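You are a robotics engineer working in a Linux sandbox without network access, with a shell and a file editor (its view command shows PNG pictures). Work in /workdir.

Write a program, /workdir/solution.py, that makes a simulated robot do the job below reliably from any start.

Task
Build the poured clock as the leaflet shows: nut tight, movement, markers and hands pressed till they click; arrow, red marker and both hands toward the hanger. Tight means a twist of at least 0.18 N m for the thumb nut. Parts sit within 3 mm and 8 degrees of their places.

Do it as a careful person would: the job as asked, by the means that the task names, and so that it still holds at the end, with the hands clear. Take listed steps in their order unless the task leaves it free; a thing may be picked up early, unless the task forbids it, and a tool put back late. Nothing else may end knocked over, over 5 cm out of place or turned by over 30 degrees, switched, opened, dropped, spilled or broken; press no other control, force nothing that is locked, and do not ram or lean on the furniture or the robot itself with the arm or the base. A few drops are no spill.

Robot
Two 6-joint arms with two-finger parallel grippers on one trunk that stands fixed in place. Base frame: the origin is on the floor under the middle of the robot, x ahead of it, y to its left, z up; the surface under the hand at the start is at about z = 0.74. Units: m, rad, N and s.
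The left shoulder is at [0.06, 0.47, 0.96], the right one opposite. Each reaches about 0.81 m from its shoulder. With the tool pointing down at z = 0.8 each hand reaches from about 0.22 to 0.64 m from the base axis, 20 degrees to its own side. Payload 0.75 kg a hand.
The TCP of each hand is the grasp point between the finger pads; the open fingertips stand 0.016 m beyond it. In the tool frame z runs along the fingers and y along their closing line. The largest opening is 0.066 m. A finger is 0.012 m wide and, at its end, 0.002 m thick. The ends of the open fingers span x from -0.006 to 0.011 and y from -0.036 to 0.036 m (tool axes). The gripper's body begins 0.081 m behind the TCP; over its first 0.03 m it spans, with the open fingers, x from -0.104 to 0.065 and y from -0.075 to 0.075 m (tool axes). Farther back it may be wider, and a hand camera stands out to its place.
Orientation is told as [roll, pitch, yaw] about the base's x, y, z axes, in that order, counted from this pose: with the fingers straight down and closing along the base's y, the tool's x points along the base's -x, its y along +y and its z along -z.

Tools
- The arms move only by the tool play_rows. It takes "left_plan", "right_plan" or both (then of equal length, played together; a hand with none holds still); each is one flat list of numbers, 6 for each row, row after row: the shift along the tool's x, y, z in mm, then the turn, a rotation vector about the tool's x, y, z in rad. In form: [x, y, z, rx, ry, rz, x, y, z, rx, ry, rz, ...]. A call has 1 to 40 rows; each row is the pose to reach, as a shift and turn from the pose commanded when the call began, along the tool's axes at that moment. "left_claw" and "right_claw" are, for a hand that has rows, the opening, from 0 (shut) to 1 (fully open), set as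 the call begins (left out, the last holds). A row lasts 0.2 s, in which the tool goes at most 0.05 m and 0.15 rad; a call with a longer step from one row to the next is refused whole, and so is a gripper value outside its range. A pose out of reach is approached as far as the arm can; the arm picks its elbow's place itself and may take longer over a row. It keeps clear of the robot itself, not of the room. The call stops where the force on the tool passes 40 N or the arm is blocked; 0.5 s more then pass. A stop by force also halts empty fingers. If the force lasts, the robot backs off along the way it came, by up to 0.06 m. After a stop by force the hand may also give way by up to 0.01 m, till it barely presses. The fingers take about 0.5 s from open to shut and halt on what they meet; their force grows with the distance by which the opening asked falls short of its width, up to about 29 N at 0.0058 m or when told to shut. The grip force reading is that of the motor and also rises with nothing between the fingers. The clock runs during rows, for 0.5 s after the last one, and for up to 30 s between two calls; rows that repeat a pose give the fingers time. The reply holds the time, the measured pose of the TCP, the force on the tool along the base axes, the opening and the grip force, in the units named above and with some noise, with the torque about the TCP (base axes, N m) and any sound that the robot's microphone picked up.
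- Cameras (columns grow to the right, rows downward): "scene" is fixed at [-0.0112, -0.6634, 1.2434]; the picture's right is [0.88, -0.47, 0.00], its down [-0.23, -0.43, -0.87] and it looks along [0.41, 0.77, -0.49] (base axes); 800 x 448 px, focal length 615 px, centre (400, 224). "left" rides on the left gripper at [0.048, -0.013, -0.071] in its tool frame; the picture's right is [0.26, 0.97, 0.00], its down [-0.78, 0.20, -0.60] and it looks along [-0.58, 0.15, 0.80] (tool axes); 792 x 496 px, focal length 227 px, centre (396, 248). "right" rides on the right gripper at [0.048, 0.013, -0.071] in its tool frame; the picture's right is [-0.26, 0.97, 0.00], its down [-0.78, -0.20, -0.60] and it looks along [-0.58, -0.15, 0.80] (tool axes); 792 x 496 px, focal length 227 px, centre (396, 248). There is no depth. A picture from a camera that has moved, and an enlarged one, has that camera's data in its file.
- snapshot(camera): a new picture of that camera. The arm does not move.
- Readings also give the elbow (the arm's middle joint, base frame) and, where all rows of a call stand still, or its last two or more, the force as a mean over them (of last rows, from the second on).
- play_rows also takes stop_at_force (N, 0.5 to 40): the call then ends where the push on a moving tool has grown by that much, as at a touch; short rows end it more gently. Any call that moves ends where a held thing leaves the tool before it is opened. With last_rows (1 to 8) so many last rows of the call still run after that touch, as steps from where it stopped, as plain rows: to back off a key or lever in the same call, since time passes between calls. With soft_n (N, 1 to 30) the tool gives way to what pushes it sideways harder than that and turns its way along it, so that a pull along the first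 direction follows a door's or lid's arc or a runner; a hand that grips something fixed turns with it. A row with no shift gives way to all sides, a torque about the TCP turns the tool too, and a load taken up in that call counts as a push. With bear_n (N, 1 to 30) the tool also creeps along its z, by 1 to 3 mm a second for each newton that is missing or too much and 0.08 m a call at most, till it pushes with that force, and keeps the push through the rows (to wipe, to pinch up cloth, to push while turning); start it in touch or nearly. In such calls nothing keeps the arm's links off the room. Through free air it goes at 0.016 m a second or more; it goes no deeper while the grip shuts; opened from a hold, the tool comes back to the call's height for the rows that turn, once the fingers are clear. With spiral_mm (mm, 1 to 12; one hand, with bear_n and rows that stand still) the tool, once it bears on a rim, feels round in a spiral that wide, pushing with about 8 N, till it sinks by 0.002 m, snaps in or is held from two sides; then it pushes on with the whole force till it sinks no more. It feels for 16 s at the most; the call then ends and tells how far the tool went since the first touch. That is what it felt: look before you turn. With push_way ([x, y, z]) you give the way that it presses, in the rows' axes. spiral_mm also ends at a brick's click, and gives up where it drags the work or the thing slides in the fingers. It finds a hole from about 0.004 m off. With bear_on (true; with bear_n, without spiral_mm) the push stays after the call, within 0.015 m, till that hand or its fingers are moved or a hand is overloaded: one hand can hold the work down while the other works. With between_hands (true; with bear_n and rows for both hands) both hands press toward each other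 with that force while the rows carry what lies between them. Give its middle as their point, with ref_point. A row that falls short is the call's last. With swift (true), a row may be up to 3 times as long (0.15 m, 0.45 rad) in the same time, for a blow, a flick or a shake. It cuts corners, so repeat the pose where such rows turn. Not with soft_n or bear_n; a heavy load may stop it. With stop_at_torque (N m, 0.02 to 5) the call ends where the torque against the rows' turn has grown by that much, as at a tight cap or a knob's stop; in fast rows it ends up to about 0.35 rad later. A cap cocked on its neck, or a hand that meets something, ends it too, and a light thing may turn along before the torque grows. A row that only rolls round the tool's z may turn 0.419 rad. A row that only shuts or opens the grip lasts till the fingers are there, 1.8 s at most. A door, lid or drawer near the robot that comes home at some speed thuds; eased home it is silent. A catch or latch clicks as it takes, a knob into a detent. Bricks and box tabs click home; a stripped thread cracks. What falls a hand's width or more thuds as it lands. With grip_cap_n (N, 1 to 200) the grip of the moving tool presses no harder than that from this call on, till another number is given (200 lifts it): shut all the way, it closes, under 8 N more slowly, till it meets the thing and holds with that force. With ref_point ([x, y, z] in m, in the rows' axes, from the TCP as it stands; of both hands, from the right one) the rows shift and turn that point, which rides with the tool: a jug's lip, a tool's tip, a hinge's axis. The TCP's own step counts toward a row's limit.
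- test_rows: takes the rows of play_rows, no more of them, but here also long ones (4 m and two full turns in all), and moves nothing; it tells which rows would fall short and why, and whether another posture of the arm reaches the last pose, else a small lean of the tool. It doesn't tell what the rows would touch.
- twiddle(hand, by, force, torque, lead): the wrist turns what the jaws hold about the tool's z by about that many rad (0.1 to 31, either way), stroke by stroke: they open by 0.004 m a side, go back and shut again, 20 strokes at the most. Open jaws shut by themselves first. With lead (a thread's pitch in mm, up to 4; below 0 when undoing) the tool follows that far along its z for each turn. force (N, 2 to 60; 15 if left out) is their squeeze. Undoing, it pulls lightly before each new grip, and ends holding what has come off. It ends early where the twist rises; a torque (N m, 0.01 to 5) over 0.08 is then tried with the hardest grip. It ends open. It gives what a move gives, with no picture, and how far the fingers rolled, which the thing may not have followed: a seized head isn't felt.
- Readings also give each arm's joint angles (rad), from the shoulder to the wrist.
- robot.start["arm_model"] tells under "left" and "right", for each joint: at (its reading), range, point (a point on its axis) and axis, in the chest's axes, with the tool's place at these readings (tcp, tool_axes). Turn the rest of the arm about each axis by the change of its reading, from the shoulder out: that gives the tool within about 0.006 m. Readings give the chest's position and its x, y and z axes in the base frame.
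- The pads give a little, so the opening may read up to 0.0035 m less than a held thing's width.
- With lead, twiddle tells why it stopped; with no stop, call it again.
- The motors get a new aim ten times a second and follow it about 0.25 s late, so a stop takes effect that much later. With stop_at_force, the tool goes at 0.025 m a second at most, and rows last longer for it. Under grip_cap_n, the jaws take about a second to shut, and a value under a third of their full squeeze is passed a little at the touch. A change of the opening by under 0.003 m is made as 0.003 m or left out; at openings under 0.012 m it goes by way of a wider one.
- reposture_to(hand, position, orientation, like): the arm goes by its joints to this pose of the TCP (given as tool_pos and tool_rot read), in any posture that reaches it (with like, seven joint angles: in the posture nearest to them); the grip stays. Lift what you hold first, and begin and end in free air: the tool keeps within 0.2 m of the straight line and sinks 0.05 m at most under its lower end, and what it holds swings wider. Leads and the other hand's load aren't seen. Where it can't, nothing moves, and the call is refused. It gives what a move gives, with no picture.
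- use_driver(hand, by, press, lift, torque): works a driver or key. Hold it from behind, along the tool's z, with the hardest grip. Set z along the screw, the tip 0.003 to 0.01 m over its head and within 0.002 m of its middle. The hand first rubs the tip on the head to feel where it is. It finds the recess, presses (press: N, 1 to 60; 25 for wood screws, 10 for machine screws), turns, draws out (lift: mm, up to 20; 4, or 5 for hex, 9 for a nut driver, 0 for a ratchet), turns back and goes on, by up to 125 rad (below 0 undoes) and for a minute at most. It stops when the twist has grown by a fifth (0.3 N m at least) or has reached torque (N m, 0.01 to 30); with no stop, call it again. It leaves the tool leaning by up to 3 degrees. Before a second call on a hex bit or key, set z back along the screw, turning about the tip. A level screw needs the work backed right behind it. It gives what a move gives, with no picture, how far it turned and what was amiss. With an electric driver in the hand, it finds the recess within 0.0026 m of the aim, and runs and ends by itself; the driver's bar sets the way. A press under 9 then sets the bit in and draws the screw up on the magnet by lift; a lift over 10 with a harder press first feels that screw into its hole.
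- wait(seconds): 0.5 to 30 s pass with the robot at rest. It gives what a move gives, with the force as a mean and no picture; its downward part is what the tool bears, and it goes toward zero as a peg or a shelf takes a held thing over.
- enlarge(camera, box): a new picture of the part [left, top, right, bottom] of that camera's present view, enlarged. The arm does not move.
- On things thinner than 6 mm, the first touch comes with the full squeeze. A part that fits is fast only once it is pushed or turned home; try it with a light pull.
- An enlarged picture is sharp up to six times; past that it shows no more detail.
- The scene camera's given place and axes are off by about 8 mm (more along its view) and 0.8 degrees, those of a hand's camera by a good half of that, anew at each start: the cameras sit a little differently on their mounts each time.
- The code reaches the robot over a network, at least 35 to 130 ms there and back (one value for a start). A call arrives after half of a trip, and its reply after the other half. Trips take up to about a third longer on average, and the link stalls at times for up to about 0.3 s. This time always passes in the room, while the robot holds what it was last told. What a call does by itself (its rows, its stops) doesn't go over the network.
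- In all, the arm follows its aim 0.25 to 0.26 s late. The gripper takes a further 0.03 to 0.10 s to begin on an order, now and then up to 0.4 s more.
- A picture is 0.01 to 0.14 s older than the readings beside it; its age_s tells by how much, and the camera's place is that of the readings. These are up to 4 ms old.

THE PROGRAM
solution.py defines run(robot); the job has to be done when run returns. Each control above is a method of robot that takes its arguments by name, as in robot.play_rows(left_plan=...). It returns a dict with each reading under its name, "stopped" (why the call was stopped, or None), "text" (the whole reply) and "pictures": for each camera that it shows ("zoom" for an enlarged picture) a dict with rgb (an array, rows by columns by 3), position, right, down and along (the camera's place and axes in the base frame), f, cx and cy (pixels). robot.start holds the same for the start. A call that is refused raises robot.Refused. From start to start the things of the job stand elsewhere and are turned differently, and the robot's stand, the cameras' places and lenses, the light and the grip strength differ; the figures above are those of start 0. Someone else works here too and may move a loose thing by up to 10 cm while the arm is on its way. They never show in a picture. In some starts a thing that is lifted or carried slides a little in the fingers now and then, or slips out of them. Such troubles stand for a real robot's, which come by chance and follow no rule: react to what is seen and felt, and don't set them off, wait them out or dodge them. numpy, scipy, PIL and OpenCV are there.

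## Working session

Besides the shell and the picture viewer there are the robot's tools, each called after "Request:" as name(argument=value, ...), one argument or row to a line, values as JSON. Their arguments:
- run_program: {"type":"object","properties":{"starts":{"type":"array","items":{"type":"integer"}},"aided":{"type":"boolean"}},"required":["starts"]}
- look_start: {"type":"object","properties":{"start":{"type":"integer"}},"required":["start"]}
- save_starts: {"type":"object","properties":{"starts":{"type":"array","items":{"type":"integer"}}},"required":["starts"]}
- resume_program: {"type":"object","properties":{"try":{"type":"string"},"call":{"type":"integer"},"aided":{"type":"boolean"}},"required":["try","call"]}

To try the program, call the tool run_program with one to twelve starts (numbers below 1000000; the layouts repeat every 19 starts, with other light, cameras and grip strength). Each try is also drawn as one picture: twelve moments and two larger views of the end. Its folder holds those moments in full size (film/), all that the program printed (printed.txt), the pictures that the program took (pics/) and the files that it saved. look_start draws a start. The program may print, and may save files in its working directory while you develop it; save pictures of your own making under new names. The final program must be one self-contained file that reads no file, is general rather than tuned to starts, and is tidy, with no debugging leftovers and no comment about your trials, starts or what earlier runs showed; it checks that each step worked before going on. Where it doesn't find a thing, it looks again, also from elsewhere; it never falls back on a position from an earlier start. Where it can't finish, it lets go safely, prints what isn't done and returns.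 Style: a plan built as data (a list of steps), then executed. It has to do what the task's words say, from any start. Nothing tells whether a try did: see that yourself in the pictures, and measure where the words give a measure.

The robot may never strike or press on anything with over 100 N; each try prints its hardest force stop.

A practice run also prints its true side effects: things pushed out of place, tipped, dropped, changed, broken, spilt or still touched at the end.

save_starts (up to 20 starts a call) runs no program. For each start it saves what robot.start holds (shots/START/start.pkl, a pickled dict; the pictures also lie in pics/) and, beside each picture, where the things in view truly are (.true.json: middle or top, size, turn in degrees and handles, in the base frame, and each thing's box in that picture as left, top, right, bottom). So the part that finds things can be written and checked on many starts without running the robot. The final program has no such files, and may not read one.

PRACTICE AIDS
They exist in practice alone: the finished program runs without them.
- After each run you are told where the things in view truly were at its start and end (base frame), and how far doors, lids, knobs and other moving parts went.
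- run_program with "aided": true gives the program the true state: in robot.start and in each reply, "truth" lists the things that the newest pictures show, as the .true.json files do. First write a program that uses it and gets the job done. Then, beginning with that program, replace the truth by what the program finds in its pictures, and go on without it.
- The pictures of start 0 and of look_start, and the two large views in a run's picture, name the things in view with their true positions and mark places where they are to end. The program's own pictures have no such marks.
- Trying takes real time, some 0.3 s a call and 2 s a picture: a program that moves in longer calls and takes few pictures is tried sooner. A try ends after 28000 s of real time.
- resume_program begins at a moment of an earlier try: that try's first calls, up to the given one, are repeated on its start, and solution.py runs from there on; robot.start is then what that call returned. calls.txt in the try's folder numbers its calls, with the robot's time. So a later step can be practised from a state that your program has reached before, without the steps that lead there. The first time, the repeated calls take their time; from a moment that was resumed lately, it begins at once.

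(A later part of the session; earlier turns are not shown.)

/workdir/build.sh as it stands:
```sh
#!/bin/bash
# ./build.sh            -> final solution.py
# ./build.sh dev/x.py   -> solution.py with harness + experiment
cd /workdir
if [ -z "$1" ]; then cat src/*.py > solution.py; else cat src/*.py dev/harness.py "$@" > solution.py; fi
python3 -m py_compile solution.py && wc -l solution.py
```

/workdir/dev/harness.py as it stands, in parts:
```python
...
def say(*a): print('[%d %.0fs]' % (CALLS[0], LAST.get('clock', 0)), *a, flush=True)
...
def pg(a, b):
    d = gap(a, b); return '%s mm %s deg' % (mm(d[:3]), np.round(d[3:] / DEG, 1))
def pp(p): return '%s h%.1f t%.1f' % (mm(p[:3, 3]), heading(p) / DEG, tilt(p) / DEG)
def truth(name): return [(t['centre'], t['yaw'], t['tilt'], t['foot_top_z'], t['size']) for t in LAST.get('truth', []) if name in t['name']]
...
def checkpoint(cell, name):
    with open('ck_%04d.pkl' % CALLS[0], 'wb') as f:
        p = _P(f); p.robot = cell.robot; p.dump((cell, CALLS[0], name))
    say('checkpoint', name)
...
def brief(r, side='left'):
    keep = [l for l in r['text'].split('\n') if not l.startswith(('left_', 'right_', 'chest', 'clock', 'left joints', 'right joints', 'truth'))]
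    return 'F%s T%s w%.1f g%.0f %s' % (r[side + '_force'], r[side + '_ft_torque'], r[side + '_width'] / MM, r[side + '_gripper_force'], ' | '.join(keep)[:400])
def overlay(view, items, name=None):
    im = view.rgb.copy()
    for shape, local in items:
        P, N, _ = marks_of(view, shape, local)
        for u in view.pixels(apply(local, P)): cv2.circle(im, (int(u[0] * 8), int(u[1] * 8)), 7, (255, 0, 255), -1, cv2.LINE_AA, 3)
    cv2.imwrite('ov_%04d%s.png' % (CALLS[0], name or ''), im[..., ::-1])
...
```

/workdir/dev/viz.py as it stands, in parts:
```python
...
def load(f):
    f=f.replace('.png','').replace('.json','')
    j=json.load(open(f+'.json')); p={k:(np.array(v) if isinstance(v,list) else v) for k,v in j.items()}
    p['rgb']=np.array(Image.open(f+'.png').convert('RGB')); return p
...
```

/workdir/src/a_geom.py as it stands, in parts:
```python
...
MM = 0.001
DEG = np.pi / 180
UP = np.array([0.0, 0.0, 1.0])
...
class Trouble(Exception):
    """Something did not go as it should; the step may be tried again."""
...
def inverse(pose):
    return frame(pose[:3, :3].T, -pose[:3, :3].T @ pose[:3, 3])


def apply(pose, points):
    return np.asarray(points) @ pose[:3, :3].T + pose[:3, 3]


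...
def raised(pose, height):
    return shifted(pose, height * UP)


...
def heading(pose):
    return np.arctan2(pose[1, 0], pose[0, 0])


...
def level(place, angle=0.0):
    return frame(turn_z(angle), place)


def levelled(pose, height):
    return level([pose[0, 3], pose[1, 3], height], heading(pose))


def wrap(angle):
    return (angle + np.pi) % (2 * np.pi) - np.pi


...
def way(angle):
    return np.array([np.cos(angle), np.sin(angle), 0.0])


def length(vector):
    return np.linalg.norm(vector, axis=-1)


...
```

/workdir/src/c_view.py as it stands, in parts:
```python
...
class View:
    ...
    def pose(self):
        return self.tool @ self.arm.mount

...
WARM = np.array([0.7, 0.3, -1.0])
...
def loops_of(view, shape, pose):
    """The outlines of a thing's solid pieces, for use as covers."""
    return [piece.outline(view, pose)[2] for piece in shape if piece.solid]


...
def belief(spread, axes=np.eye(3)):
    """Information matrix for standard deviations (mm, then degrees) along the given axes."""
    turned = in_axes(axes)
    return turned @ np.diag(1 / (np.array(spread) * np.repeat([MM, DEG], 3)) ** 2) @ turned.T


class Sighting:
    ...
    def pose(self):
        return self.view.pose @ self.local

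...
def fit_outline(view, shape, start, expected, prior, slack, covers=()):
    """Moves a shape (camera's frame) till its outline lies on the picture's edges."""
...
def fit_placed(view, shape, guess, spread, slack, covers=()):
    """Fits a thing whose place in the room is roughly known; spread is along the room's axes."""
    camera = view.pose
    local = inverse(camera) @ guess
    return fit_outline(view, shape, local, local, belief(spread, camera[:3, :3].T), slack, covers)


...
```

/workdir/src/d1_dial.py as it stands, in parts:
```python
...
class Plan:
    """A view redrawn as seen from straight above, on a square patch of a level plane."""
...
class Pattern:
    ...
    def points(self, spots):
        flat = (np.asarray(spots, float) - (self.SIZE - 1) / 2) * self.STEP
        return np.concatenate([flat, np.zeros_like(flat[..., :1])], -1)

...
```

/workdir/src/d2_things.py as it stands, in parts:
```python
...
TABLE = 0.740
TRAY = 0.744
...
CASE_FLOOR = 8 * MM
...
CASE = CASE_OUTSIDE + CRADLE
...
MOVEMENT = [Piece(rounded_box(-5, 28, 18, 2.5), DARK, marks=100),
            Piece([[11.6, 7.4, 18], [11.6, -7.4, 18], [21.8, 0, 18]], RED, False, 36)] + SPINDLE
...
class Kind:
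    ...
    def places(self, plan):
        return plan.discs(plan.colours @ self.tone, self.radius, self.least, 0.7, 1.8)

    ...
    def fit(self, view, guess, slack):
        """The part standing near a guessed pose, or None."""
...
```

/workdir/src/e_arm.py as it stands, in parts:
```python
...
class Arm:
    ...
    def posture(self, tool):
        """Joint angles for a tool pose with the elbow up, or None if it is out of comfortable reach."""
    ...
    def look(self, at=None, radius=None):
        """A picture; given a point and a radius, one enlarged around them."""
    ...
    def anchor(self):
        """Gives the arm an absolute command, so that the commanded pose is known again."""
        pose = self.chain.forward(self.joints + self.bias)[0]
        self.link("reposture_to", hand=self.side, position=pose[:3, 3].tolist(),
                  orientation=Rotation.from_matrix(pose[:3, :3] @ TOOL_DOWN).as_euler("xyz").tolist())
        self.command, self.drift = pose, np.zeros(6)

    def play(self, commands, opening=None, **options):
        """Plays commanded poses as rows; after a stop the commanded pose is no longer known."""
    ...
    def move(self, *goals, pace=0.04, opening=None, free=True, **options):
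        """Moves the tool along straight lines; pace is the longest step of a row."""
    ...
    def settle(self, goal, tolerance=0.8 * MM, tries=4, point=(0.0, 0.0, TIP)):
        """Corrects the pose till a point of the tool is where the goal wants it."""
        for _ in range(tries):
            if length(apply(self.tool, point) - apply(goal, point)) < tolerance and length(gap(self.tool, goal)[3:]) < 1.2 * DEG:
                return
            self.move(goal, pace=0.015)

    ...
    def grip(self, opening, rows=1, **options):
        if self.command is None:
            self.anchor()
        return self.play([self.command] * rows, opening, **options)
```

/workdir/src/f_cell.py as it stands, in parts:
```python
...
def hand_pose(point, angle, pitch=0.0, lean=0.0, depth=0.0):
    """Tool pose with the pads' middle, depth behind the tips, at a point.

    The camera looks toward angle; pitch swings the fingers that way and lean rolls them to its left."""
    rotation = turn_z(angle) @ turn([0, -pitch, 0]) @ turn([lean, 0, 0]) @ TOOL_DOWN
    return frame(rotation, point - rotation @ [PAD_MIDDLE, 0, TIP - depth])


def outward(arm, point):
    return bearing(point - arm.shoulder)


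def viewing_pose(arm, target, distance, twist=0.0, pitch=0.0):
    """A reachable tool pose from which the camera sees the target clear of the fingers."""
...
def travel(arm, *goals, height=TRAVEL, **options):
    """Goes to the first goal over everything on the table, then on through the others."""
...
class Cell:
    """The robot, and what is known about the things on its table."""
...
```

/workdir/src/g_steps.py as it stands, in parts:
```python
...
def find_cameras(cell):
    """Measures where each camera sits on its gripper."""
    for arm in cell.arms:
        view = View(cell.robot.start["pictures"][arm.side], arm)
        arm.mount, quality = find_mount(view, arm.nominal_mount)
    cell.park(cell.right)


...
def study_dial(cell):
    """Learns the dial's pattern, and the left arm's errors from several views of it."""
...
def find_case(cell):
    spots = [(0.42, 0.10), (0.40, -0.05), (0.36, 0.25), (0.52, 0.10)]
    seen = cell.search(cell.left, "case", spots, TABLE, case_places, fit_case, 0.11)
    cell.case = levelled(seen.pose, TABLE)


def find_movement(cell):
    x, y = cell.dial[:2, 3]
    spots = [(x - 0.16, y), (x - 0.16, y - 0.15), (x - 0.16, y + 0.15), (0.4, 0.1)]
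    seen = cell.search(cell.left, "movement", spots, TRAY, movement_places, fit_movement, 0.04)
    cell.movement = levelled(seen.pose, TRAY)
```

Request:
resume_program(
  try="011_start0",
  call=78,
  aided=true,
)

```text
start 0: the program ran to its end; ended at 112 s after 13 calls; force stops 0; side effects: none; picture: runs/012_start0/film.png
truly, at the start (base frame, m): clock case middle [0.391, 0.11, 0.753], turned -78.0 degrees; poured dial middle [0.447, 0.381, 0.792], turned -81.0 degrees; rubber washer middle [0.442, -0.126, 0.754], turned 89.0 degrees; clock movement middle [0.291, 0.356, 0.771], turned -81.0 degrees; thumb nut middle [0.496, -0.149, 0.748], turned -31.0 degrees; twelve marker middle [0.285, -0.224, 0.75], turned 89.0 degrees; hour marker middle [0.334, -0.277, 0.75], turned 89.0 degrees; hour marker middle [0.287, -0.12, 0.75], turned 89.0 degrees; quarter marker middle [0.336, -0.173, 0.75], turned 89.0 degrees; hour marker middle [0.385, -0.226, 0.75], turned 89.0 degrees; hour marker middle [0.284, -0.276, 0.75], turned 89.0 degrees; quarter marker middle [0.387, -0.122, 0.75], turned 89.0 degrees; hour marker middle [0.286, -0.172, 0.75], turned 89.0 degrees; hour marker middle [0.335, -0.225, 0.75], turned 89.0 degrees; quarter marker middle [0.384, -0.278, 0.75], turned 89.0 degrees; hour marker middle [0.337, -0.121, 0.75], turned 89.0 degrees
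truly, at the end (base frame, m): clock case middle [0.35, 0.162, 0.753], turned -11.0 degrees; poured dial middle [0.445, 0.384, 0.792], turned -82.0 degrees; rubber washer middle [0.442, -0.126, 0.754], turned 89.0 degrees; clock movement middle [0.344, 0.134, 0.778], turned -11.0 degrees; thumb nut middle [0.496, -0.149, 0.748], turned -31.0 degrees; twelve marker middle [0.285, -0.224, 0.75], turned 89.0 degrees; hour marker middle [0.334, -0.277, 0.75], turned 89.0 degrees; hour marker middle [0.287, -0.12, 0.75], turned 89.0 degrees; quarter marker middle [0.336, -0.173, 0.75], turned 89.0 degrees; hour marker middle [0.385, -0.226, 0.75], turned 89.0 degrees; hour marker middle [0.284, -0.276, 0.75], turned 89.0 degrees; quarter marker middle [0.387, -0.122, 0.75], turned 89.0 degrees; hour marker middle [0.286, -0.172, 0.75], turned 89.0 degrees; hour marker middle [0.335, -0.225, 0.75], turned 89.0 degrees; quarter marker middle [0.384, -0.278, 0.75], turned 89.0 degrees; hour marker middle [0.337, -0.121, 0.75], turned 89.0 degrees
[79 104s] [-0.1 -0.5  0.4] mm [-1.5 -0.4 -0. ] deg F[10.2, -9.4, 7.5] T[0.28, 0.33, 0.0] w54.8 g29 the left tool went since the first touch: [0.0001, -0.0005, -0.0051]
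{'stopped': None, 'clock': 103.7, 'left_tool_pos': [0.3477, 0.1258, 0.771], 'left_tool_rot': [-0.007, -0.014, -0.129], 'left_force': [10.2, -9.4, 7.5], 'left_mean force': [-0.98, 1.92, 10.1], 'left_ft_torque': [0.28, 0.33, 0.0], 'left_width': 0.0548, 'left_gripper_force': 29.3, 'left_joint angles': [0.876, 0.614, 0.0, 1.684, -0.005, 0.827, 0.75], 'left_elbow': [0.2021, 0.3, 1.171], 'right_tool_pos': [0.3274, -0.4278, 0.9651], 'right_tool_rot': [0.004, 0.01, 0.169], 'right_force': [0.2, 1.0, 0.3], 'right_mean force': [-0.29, 0.08, 0.06], 'right_ft_torque': [0.03, -0.02, 0.01], 'right_width': 0.0661, 'right_gripper_force': 0.1, 'right_joint angles': [0.155, -0.227, 0.0, 2.14, 0.003, 1.239, -0.017], 'right_elbow': [0.051, -0.471, 1.266], "left joints allow a turn about the tool's z of": [3.665, -2.269], 'the left tool went since the first touch': [0.0001, -0.0005, -0.0051], 'chest position': [-0.0, 0.0001, 0.96], 'chest axes': [[1.0, 0.0, 0.0], [0.0, 1.0, 0.0002], [0.0, -0.0002, 1.0]]}
[80 104s] [-0.9 -0.  -0.4] mm [-0.1  1.4 -0.4] deg [([0.344, 0.134, 0.779], -11.0, 7, [0.748, 0.809], [0.056, 0.056, 0.054])] [([0.35, 0.162, 0.753], -11.0, 0, [0.74, 0.766], [0.15, 0.197, 0.026])]
[81 105s] [ 0.  -0.3  0.6] mm [-1.5 -0.4 -0. ] deg
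[82 106s] 5 [ 0.1 -0.4  0.4] mm [-1.5 -0.4 -0. ] deg F[1.5, -2.6, 9.7] T[0.4, 0.34, 0.04] w54.8 g29 
[83 106s] 10 [ 0.2 -0.3  0.2] mm [-1.5 -0.6 -0. ] deg F[0.2, -0.9, 11.7] T[0.22, 0.05, 0.08] w54.8 g30 
[84 107s] 15 [ 0.2 -0.3  0.1] mm [-1.5 -0.6 -0. ] deg F[0.8, -1.7, 17.6] T[0.5, 0.11, 0.09] w54.8 g29 
[85 108s] 20 [ 0.  -0.4 -0.1] mm [-1.5 -0.6 -0.1] deg F[-0.7, -0.3, 22.1] T[0.48, 0.31, 0.12] w55.1 g29 
[86 109s] 25 [ 0.  -0.4 -0.2] mm [-1.5 -0.6 -0.1] deg F[-1.1, 0.9, 25.5] T[-0.06, 0.45, -0.01] w55.1 g29 
[87 109s] [-1.1 -0.1 -0.2] mm [ 0.2  0.2 -0.9] deg [([0.344, 0.134, 0.778], -11.0, 8, [0.748, 0.808], [0.056, 0.056, 0.054])] [([0.35, 0.162, 0.753], -11.0, 0, [0.74, 0.766], [0.15, 0.197, 0.026])]
[91 112s] checkpoint in
[91 112s] end; real 79 s
```

View /workdir/pics/m.png

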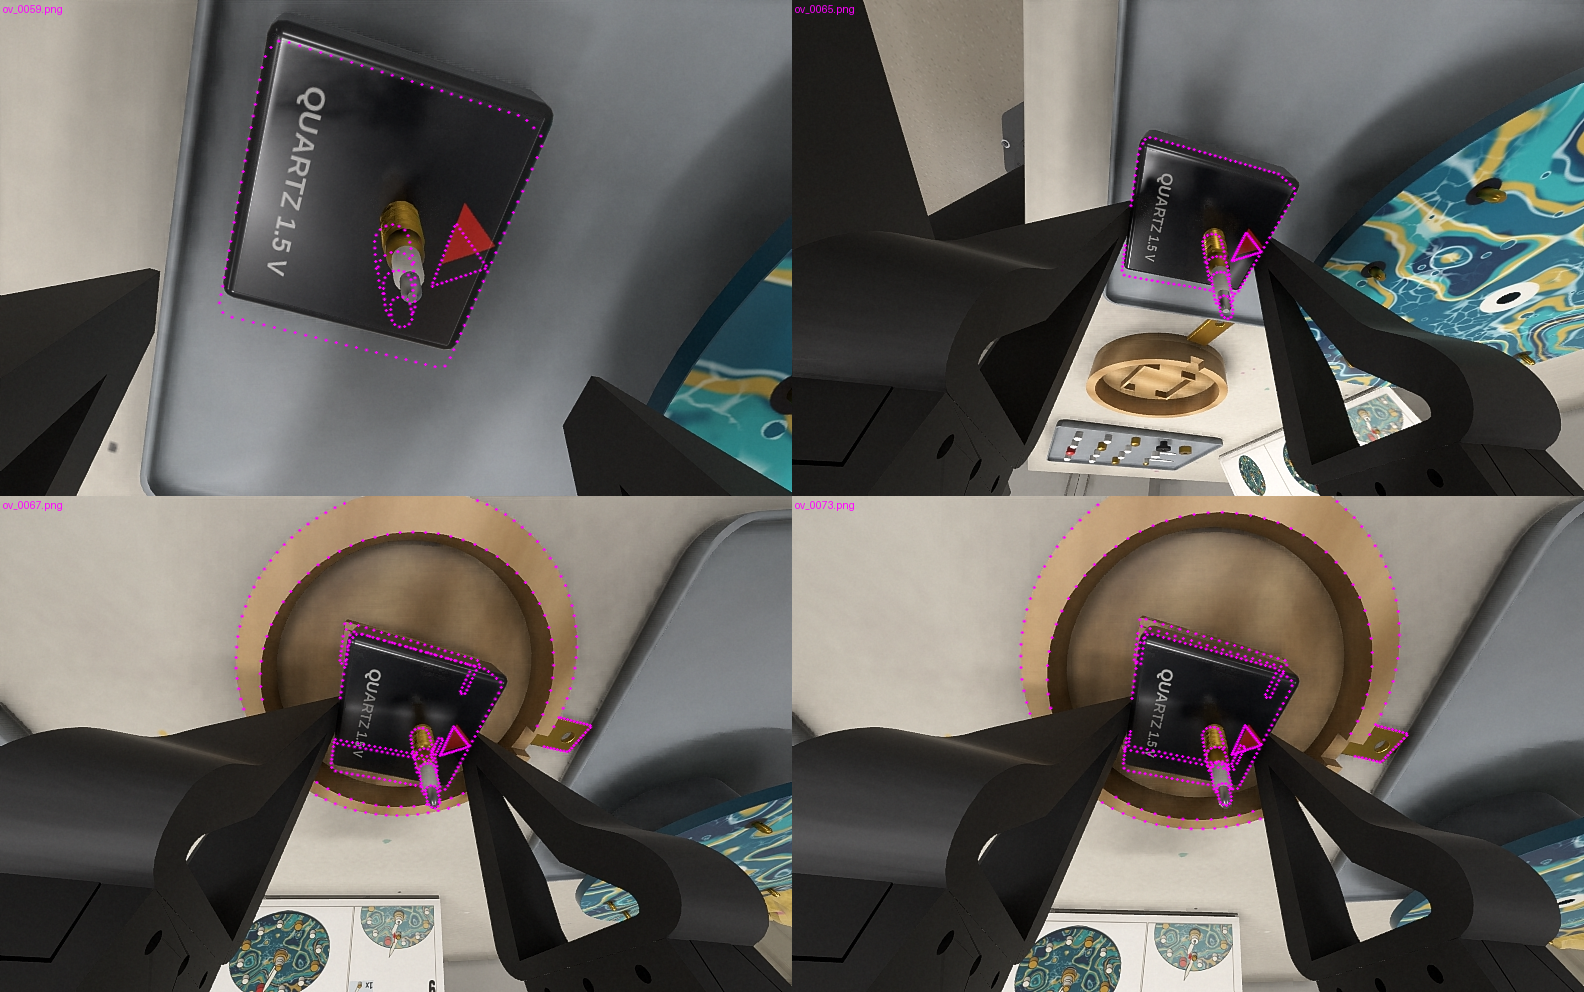

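```bash
cd /workdir && python3 - <<'E'
import pickle
prev=None
for n,name,a,r in pickle.load(open('/workdir/runs/011_start0/log.pkl','rb')):
    t=[(x['name'][:9],x['centre'],x['yaw']) for x in r.get('truth',[]) if 'movement' in x['name'] or 'dial' in x['name']]
    if t!=prev and n<66: print(n,name,t)
    prev=t
E
ls runs/011_start0/pics/*.png | xargs -n1 basename | tr '\n' ' '
```

```text
41 reposture_to [('poured di', [0.447, 0.381, 0.792], -81.0), ('clock mov', [0.291, 0.356, 0.771], -81.0)]
50 play_rows [('poured di', [0.445, 0.383, 0.792], -82.0), ('clock mov', [0.289, 0.361, 0.771], -82.0)]
51 snapshot [('poured di', [0.445, 0.384, 0.792], -82.0), ('clock mov', [0.289, 0.361, 0.771], -82.0)]
64 play_rows [('poured di', [0.445, 0.384, 0.792], -82.0), ('clock mov', [0.293, 0.36, 0.802], -82.0)]
052_left.png 054_zoom.png 059_left.png 061_left.png 066_left.png 068_zoom.png 071_zoom.png 077_left.png 081_left.png 087_left.png 101_left.png 106_left.png 
```

```bash
cd /workdir
cat >> src/f_cell.py <<'E'


def approach(arm, guess, grasp_for, hover, opening, locate):
    """Hovers over a thing and looks till it is where it was last seen; gives its pose."""
    for _ in range(4):
        travel(arm, raised(grasp_for(guess), hover), opening=opening)
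        before, guess = guess, locate(guess)
        if length((guess - before)[:2, 3]) < 6 * MM:
            return guess
    raise Trouble("the thing does not stay in its place")


def take(arm, grasp, width, clearance):
    """Goes down onto a grasp and shuts the fingers; checks that they hold something of that width."""
    above = raised(grasp, clearance)
    arm.move(above, pace=0.025)
    arm.settle(above, 2.5 * MM)
    arm.move(grasp, pace=0.012)
    arm.settle(grasp, 1.3 * MM)
    arm.grip(0)
    if not -3.5 * MM < arm.opening - width < 1.5 * MM:
        let_go(arm, width + 12 * MM)
        raise Trouble("the fingers missed the thing")


def let_go(arm, opening, rise=0.04):
    arm.grip(opening)
    arm.move(raised(arm.tool, rise), pace=0.02)


def fit_held(view, shape, held, spread, slack):
    """Fits a thing in the fingers; spread is along the tool's axes."""
    camera = inverse(view.arm.mount)
    return fit_outline(view, shape, camera @ held, camera @ held, belief(spread, camera[:3, :3]), slack)
E
cat >> src/g_steps.py <<'E'


def locator(arm, name, places, fit, height, size):
    """A function that finds a thing again from where the arm stands."""
    def locate(guess):
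        for view in (lambda: arm.look(guess[:3, 3], size), arm.look):
            view = view()
            for place in places(view, guess[:3, 3], size + 0.1)[:2]:
                seen = fit(view, place)
                if seen:
                    return levelled(seen.pose, height)
        raise Trouble(f"the {name} is no longer where it was")
    return locate


def free_lane(cell):
    """The edges (y) of the bare strip of table between the trays."""
    arm, y = cell.left, cell.case[1, 3]
    spot = np.array([0.37, y, TRAY])
    travel(arm, viewing_pose(arm, spot, 0.33, -outward(arm, spot)))
    plan = Plan(arm.look(), spot, 0.33, 3 * MM)
    warmth = plan.colours @ WARM
    round_case = plan.valid & (np.abs(length(plan.points - cell.case[:3, 3]) - 0.1) < 0.012)
    band = plan.valid & (np.abs(plan.points[..., 0] - spot[0]) < 0.08)
    blocked = plan.points[(band & (warmth < np.median(warmth[round_case]) - 0.14)).sum(1) > 8, 0, 1]
    return max(blocked[blocked < y], default=y - 0.15), min(blocked[blocked > y], default=y + 0.15)


def place_case(cell):
    """Slides the case to where both arms reach it, with its hanger away from the robot."""
    arm = cell.left
    find_case(cell)
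    right_edge, left_edge = free_lane(cell)
    middle = np.array([0.345, (right_edge + left_edge) / 2, TABLE])
    goal = level([0.33, min(max(right_edge + 0.105, -0.02), middle[1]), TABLE], 25 * DEG)

    def route(case, spot):
        """The hand's poses while it takes the case by its wall at a spot and moves it."""
        grasp = hand_pose(0.0705 * way(spot[0]) + 0.012 * UP, spot[0] + spot[1])
        swing = wrap(heading(goal) - heading(case))
        stations = [level(middle, heading(case) + swing * share) for share in np.linspace(0, 1, int(abs(swing) / 0.3) + 2)]
        return [pose @ grasp for pose in (case, *stations, goal)]

    def strain(spot):
        postures = [arm.posture(pose) for pose in route(cell.case, spot)]
        if any(joints is None for joints in postures):
            return np.inf
        rolls = np.array([joints[5] for joints in postures])
        return np.abs(rolls).max() + 10 * np.abs(np.diff(rolls)).max() - 4 * min(joints[2] for joints in postures)

    spot = min(((hour * 30 * DEG, side * np.pi / 2) for hour in range(1, 12) for side in (1, -1)), key=strain)
    case = approach(arm, cell.case, lambda pose: route(pose, spot)[0], 0.08, 0.035, locator(arm, "case", case_places, fit_case, TABLE, 0.12))
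    take(arm, route(case, spot)[0], 9 * MM, 0.025)
    arm.move(*[raised(pose, 1.5 * MM) for pose in route(case, spot)[1:]], pace=0.02, free=False)
    let_go(arm, 0.035)
    cell.case = goal
E
cat > dev/x4.py <<'E'
def experiment(robot):
    cell = Cell(robot); arm = cell.left
    find_cameras(cell); study_dial(cell); say(arm.errors, pp(cell.dial), truth('dial'))
    place_case(cell); say(pp(cell.case))
    travel(arm, viewing_pose(arm, cell.case[:3, 3], 0.25)); cell.case = locator(arm, 'case', case_places, fit_case, TABLE, 0.12)(cell.case); say(pp(cell.case), truth('case'))
    find_movement(cell); say(pp(cell.movement), truth('movement'), arm.bias, arm.band)
    def grasp(m): return hand_pose(apply(m, [-5 * MM, 0, 9 * MM]), heading(m))
    m = approach(arm, cell.movement, grasp, 0.06, 0.066, locator(arm, 'movement', movement_places, fit_movement, TRAY, 0.05)); g = grasp(m)
    take(arm, g, 56 * MM, 0.018)
    held = inverse(arm.tool) @ m
    r = arm.move(raised(arm.tool, 0.03)); say(brief(r))
    seat = lambda: raised(cell.case, CASE_FLOOR)
    travel(arm, raised(seat(), 0.025) @ inverse(held))
    for h in (0.010,):
        v = arm.look(); s = fit_held(v, MOVEMENT, held, [2, 2, 2, 2, 2, 3], 4 * MM); say(pg(held, s.in_hand)); held = s.in_hand
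        c = fit_placed(v, CASE, cell.case, [3, 3, 1, .3, .3, 2], 2.5 * MM, loops_of(v, MOVEMENT, s.local)); overlay(v, [(MOVEMENT, s.local), (CASE, c.local)])
        say(s.quality, c.quality, pg(cell.case, c.pose), 'part:', pg(seat(), s.pose)); cell.case = levelled(c.pose, TABLE)
        goal = raised(seat(), h) @ inverse(held); arm.move(goal, pace=0.012); arm.settle(goal, 0.8 * MM); say(pg(seat(), arm.tool @ held))
    cell.held = held; checkpoint(cell, 'over')
    goal = seat() @ inverse(held)
    r = arm.move(raised(goal, 0.002), pace=0.004, free=False); say(pg(seat(), arm.tool @ held), brief(r))
    r = arm.play([arm.command] * 3, bear_n=22, spiral_mm=4); say(pg(seat(), arm.tool @ held), brief(r))
    v = arm.look(); s = fit_held(v, MOVEMENT, held, [2, 2, 2, 2, 2, 3], 4 * MM); say(pg(held, s.in_hand), truth('movement'), truth('case'))
    arm.anchor(); let_go(arm, 0.066); checkpoint(cell, 'in')
E
./build.sh dev/x4.py
```

```text
1295 solution.py
```

Request:
run_program(
  starts=[0,8,10],
  aided=true,
)

```text
start 0: the program ran to its end; ended at 91 s after 64 calls; force stops 0; side effects: none; picture: runs/013_start0/film.png
truly, at the start (base frame, m): clock case middle [0.391, 0.11, 0.753], turned -78.0 degrees; poured dial middle [0.447, 0.381, 0.792], turned -81.0 degrees; rubber washer middle [0.442, -0.126, 0.754], turned 89.0 degrees; clock movement middle [0.291, 0.356, 0.771], turned -81.0 degrees; thumb nut middle [0.496, -0.149, 0.748], turned -31.0 degrees; twelve marker middle [0.285, -0.224, 0.75], turned 89.0 degrees; hour marker middle [0.334, -0.277, 0.75], turned 89.0 degrees; hour marker middle [0.287, -0.12, 0.75], turned 89.0 degrees; quarter marker middle [0.336, -0.173, 0.75], turned 89.0 degrees; hour marker middle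 [0.385, -0.226, 0.75], turned 89.0 degrees; hour marker middle [0.284, -0.276, 0.75], turned 89.0 degrees; quarter marker middle [0.387, -0.122, 0.75], turned 89.0 degrees; hour marker middle [0.286, -0.172, 0.75], turned 89.0 degrees; hour marker middle [0.335, -0.225, 0.75], turned 89.0 degrees; quarter marker middle [0.384, -0.278, 0.75], turned 89.0 degrees; hour marker middle [0.337, -0.121, 0.75], turned 89.0 degrees
truly, at the end (base frame, m): clock case middle [0.365, 0.072, 0.753], turned -65.0 degrees; poured dial middle [0.447, 0.381, 0.792], turned -81.0 degrees; rubber washer middle [0.442, -0.126, 0.754], turned 89.0 degrees; clock movement middle [0.342, 0.056, 0.778], turned -65.0 degrees; thumb nut middle [0.496, -0.149, 0.748], turned -31.0 degrees; twelve marker middle [0.285, -0.224, 0.75], turned 89.0 degrees; hour marker middle [0.334, -0.277, 0.75], turned 89.0 degrees; hour marker middle [0.287, -0.12, 0.75], turned 89.0 degrees; quarter marker middle [0.336, -0.173, 0.75], turned 89.0 degrees; hour marker middle [0.385, -0.226, 0.75], turned 89.0 degrees; hour marker middle [0.284, -0.276, 0.75], turned 89.0 degrees; quarter marker middle [0.387, -0.122, 0.75], turned 89.0 degrees; hour marker middle [0.286, -0.172, 0.75], turned 89.0 degrees; hour marker middle [0.335, -0.225, 0.75], turned 89.0 degrees; quarter marker middle [0.384, -0.278, 0.75], turned 89.0 degrees; hour marker middle [0.337, -0.121, 0.75], turned 89.0 degrees
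[15 24s] [ 0.0003 -0.0024 -0.0072  0.0465  0.0483 -0.102   0.      0.     -0.0021 -0.      0.0006 -0.0001 -0.0007  0.0013  0.0005] [440.  374.6 796. ] h8.6 t0.0 [([0.447, 0.381, 0.792], -81.0, 0, [0.784, 0.801], [0.2, 0.2, 0.017])]
[29 40s] [330.   54.1 740. ] h25.0 t0.0
[31 43s] [331.3  56.6 740. ] h24.3 t0.0 [([0.365, 0.072, 0.753], -65.0, 0, [0.74, 0.766], [0.15, 0.197, 0.026])]
[43 55s] [288.5 351.3 744. ] h8.5 t0.0 [([0.291, 0.356, 0.771], -81.0, 0, [0.744, 0.797], [0.056, 0.056, 0.054])] [ 0.0001 -0.0107 -0.0115 -0.0017 -0.0012  0.0021] [0.0052 0.0112 0.0113 0.0034 0.0036 0.0058]
[51 63s] F[-1.7, 1.1, -4.3] T[-0.04, 0.0, -0.02] w55.1 g29 
[53 66s] [-0.2  0.   1. ] mm [0.  0.4 0.1] deg
[53 66s] 0.8342857142857143 0.9847715736040609 [ 0.3 -0.3 -0.4] mm [ 0.  -0.1  0. ] deg part: [-2.4  1.5 18.8] mm [ 0.6  1.  -0.1] deg
[58 70s] [-0.3  1.2  9.5] mm [ 0.1  0.1 -0.1] deg
[58 70s] checkpoint over
[59 71s] [ 3.9 -4.6  8.2] mm [-1.  -0.6  0.4] deg F[1.4, -0.3, 0.2] T[0.12, 0.0, 0.0] w55.1 g29 
[60 88s] [ 3.3 -5.3  2.3] mm [-2.5 -0.1  0.2] deg F[-7.8, 10.6, 9.2] T[-0.17, -0.11, 0.0] w55.1 g29 the left tool went since the first touch: [-0.0009, 0.0006, -0.0035]
[61 88s] [-0.  -0.5 -1.7] mm [ 2.4 -0.3  0.1] deg [([0.342, 0.056, 0.78], -65.0, 5, [0.751, 0.809], [0.056, 0.056, 0.054])] [([0.365, 0.072, 0.753], -65.0, 0, [0.74, 0.766], [0.15, 0.197, 0.026])]
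[64 91s] checkpoint in
[64 91s] end; real 187 s

start 8: the program ran to its end; ended at 20 s after 19 calls; force stops 0; side effects: none; picture: runs/013_start8/film.png
truly, at the start (base frame, m): clock case middle [0.464, 0.209, 0.753], turned -33.0 degrees; poured dial middle [0.442, 0.489, 0.792], turned -99.0 degrees; rubber washer middle [0.444, 0.005, 0.754], turned 87.0 degrees; clock movement middle [0.285, 0.514, 0.771], turned -99.0 degrees; thumb nut middle [0.625, -0.067, 0.744], turned -152.0 degrees; twelve marker middle [0.284, -0.088, 0.75], turned 87.0 degrees; hour marker middle [0.331, -0.142, 0.75], turned 87.0 degrees; hour marker middle [0.289, 0.016, 0.75], turned 87.0 degrees; quarter marker middle [0.336, -0.039, 0.75], turned 87.0 degrees; hour marker middle [0.383, -0.093, 0.75], turned 87.0 degrees; hour marker middle [0.281, -0.14, 0.75], turned 87.0 degrees; quarter marker middle [0.389, 0.011, 0.75], turned 87.0 degrees; hour marker middle [0.286, -0.036, 0.75], turned 87.0 degrees; hour marker middle [0.334, -0.091, 0.75], turned 87.0 degrees; quarter marker middle [0.381, -0.145, 0.75], turned 87.0 degrees; hour marker middle [0.339, 0.013, 0.75], turned 87.0 degrees
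truly, at the end (base frame, m): clock case middle [0.464, 0.209, 0.753], turned -33.0 degrees; poured dial middle [0.442, 0.489, 0.792], turned -99.0 degrees; rubber washer middle [0.444, 0.005, 0.754], turned 87.0 degrees; thumb nut middle [0.625, -0.067, 0.744], turned -152.0 degrees; twelve marker middle [0.284, -0.088, 0.75], turned 87.0 degrees; hour marker middle [0.331, -0.142, 0.75], turned 87.0 degrees; hour marker middle [0.289, 0.016, 0.75], turned 87.0 degrees; quarter marker middle [0.336, -0.039, 0.75], turned 87.0 degrees; hour marker middle [0.383, -0.093, 0.75], turned 87.0 degrees; hour marker middle [0.281, -0.14, 0.75], turned 87.0 degrees; quarter marker middle [0.389, 0.011, 0.75], turned 87.0 degrees; hour marker middle [0.286, -0.036, 0.75], turned 87.0 degrees; hour marker middle [0.334, -0.091, 0.75], turned 87.0 degrees; quarter marker middle [0.381, -0.145, 0.75], turned 87.0 degrees; hour marker middle [0.339, 0.013, 0.75], turned 87.0 degrees; hour marker middle [0.386, -0.041, 0.75], turned 87.0 degrees
Traceback (most recent call last):
  File "solution.py", line 1269, in run
    try: experiment(robot)
         ~~~~~~~~~~^^^^^^^
  File "solution.py", line 1274, in experiment
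    find_cameras(cell); study_dial(cell); say(arm.errors, pp(cell.dial), truth('dial'))
                        ~~~~~~~~~~^^^^^^
  File "solution.py", line 1131, in study_dial
    seen = cell.search(arm, "dial", spots, STAND_FACE, dial_places, fit_dial, DIAL_RADIUS)
  File "solution.py", line 1071, in search
    raise Trouble(f"the {name} is not to be found")
<run_path>.Trouble: the dial is not to be found

[19 20s] end; real 39 s

start 10: the program ran to its end; ended at 20 s after 17 calls; force stops 0; side effects: none; picture: runs/013_start10/film.png
truly, at the start (base frame, m): clock case middle [0.494, 0.026, 0.753], turned 16.0 degrees; poured dial middle [0.513, 0.312, 0.792], turned -85.0 degrees; rubber washer middle [0.497, -0.19, 0.754], turned 90.0 degrees; clock movement middle [0.356, 0.299, 0.771], turned -85.0 degrees; thumb nut middle [0.72, -0.243, 0.744], turned -125.0 degrees; twelve marker middle [0.342, -0.291, 0.75], turned 90.0 degrees; hour marker middle [0.392, -0.343, 0.75], turned 90.0 degrees; hour marker middle [0.342, -0.187, 0.75], turned 90.0 degrees; quarter marker middle [0.392, -0.239, 0.75], turned 90.0 degrees; hour marker middle [0.442, -0.291, 0.75], turned 90.0 degrees; hour marker middle [0.342, -0.343, 0.75], turned 90.0 degrees; quarter marker middle [0.442, -0.187, 0.75], turned 90.0 degrees; hour marker middle [0.342, -0.239, 0.75], turned 90.0 degrees; hour marker middle [0.392, -0.291, 0.75], turned 90.0 degrees; quarter marker middle [0.442, -0.343, 0.75], turned 90.0 degrees; hour marker middle [0.392, -0.187, 0.75], turned 90.0 degrees
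truly, at the end (base frame, m): clock case middle [0.494, 0.026, 0.753], turned 16.0 degrees; poured dial middle [0.513, 0.312, 0.792], turned -85.0 degrees; rubber washer middle [0.497, -0.19, 0.754], turned 90.0 degrees; clock movement middle [0.356, 0.299, 0.771], turned -85.0 degrees; thumb nut middle [0.72, -0.243, 0.744], turned -125.0 degrees; twelve marker middle [0.342, -0.291, 0.75], turned 90.0 degrees; hour marker middle [0.392, -0.343, 0.75], turned 90.0 degrees; hour marker middle [0.342, -0.187, 0.75], turned 90.0 degrees; quarter marker middle [0.392, -0.239, 0.75], turned 90.0 degrees; hour marker middle [0.442, -0.291, 0.75], turned 90.0 degrees; hour marker middle [0.342, -0.343, 0.75], turned 90.0 degrees; quarter marker middle [0.442, -0.187, 0.75], turned 90.0 degrees; hour marker middle [0.342, -0.239, 0.75], turned 90.0 degrees; hour marker middle [0.392, -0.291, 0.75], turned 90.0 degrees; quarter marker middle [0.442, -0.343, 0.75], turned 90.0 degrees; hour marker middle [0.392, -0.187, 0.75], turned 90.0 degrees
Traceback (most recent call last):
  File "solution.py", line 1269, in run
    try: experiment(robot)
         ~~~~~~~~~~^^^^^^^
  File "solution.py", line 1274, in experiment
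    find_cameras(cell); study_dial(cell); say(arm.errors, pp(cell.dial), truth('dial'))
                        ~~~~~~~~~~^^^^^^
  File "solution.py", line 1131, in study_dial
    seen = cell.search(arm, "dial", spots, STAND_FACE, dial_places, fit_dial, DIAL_RADIUS)
  File "solution.py", line 1071, in search
    raise Trouble(f"the {name} is not to be found")
<run_path>.Trouble: the dial is not to be found

[17 20s] end; real 36 s
```

```bash
cd /workdir; ls -l --time-style=full-iso runs/01[3-5]*/{calls.txt,pics/000_left.png}
```

```text
-rw-r--r-- 1 agent agent   1238 1970-01-01 00:00:00.000000000 +0000 runs/013_start0/calls.txt
-rw-r--r-- 1 agent agent 567643 1970-01-01 00:00:00.000000000 +0000 runs/013_start0/pics/000_left.png
-rw-r--r-- 1 agent agent    320 1970-01-01 00:00:00.000000000 +0000 runs/013_start10/calls.txt
-rw-r--r-- 1 agent agent 621813 1970-01-01 00:00:00.000000000 +0000 runs/013_start10/pics/000_left.png
-rw-r--r-- 1 agent agent    356 1970-01-01 00:00:00.000000000 +0000 runs/013_start8/calls.txt
-rw-r--r-- 1 agent agent 491920 1970-01-01 00:00:00.000000000 +0000 runs/013_start8/pics/000_left.png
```

```bash
cd /workdir && ls && wc -l src/*.py dev/*.py && cat build.sh
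```

```text
__pycache__
an1.py
an2.py
an3.py
an4.py
an5.py
an6.py
an6b.py
an6c.py
an7.py
build.sh
dev
mont.py
pics
runs
shots
solution.py
src
start0
survey.py
t1.py
  107 src/a_geom.py
  297 src/c_view.py
  177 src/d1_dial.py
  149 src/d2_things.py
  258 src/e_arm.py
  117 src/f_cell.py
  101 src/g_steps.py
   72 dev/base.py
   22 dev/dims.py
   19 dev/e1.py
   24 dev/e2.py
   18 dev/e3.py
   35 dev/e4.py
   15 dev/e5.py
   20 dev/e6.py
   65 dev/harness.py
   22 dev/off.py
   31 dev/viz.py
   17 dev/x1.py
   41 dev/x2.py
   16 dev/x3.py
   24 dev/x4.py
 1647 total
#!/bin/bash
# ./build.sh            -> final solution.py
# ./build.sh dev/x.py   -> solution.py with harness + experiment
cd /workdir
if [ -z "$1" ]; then cat src/*.py > solution.py; else cat src/*.py dev/harness.py "$@" > solution.py; fi
python3 -m py_compile solution.py && wc -l solution.py
```

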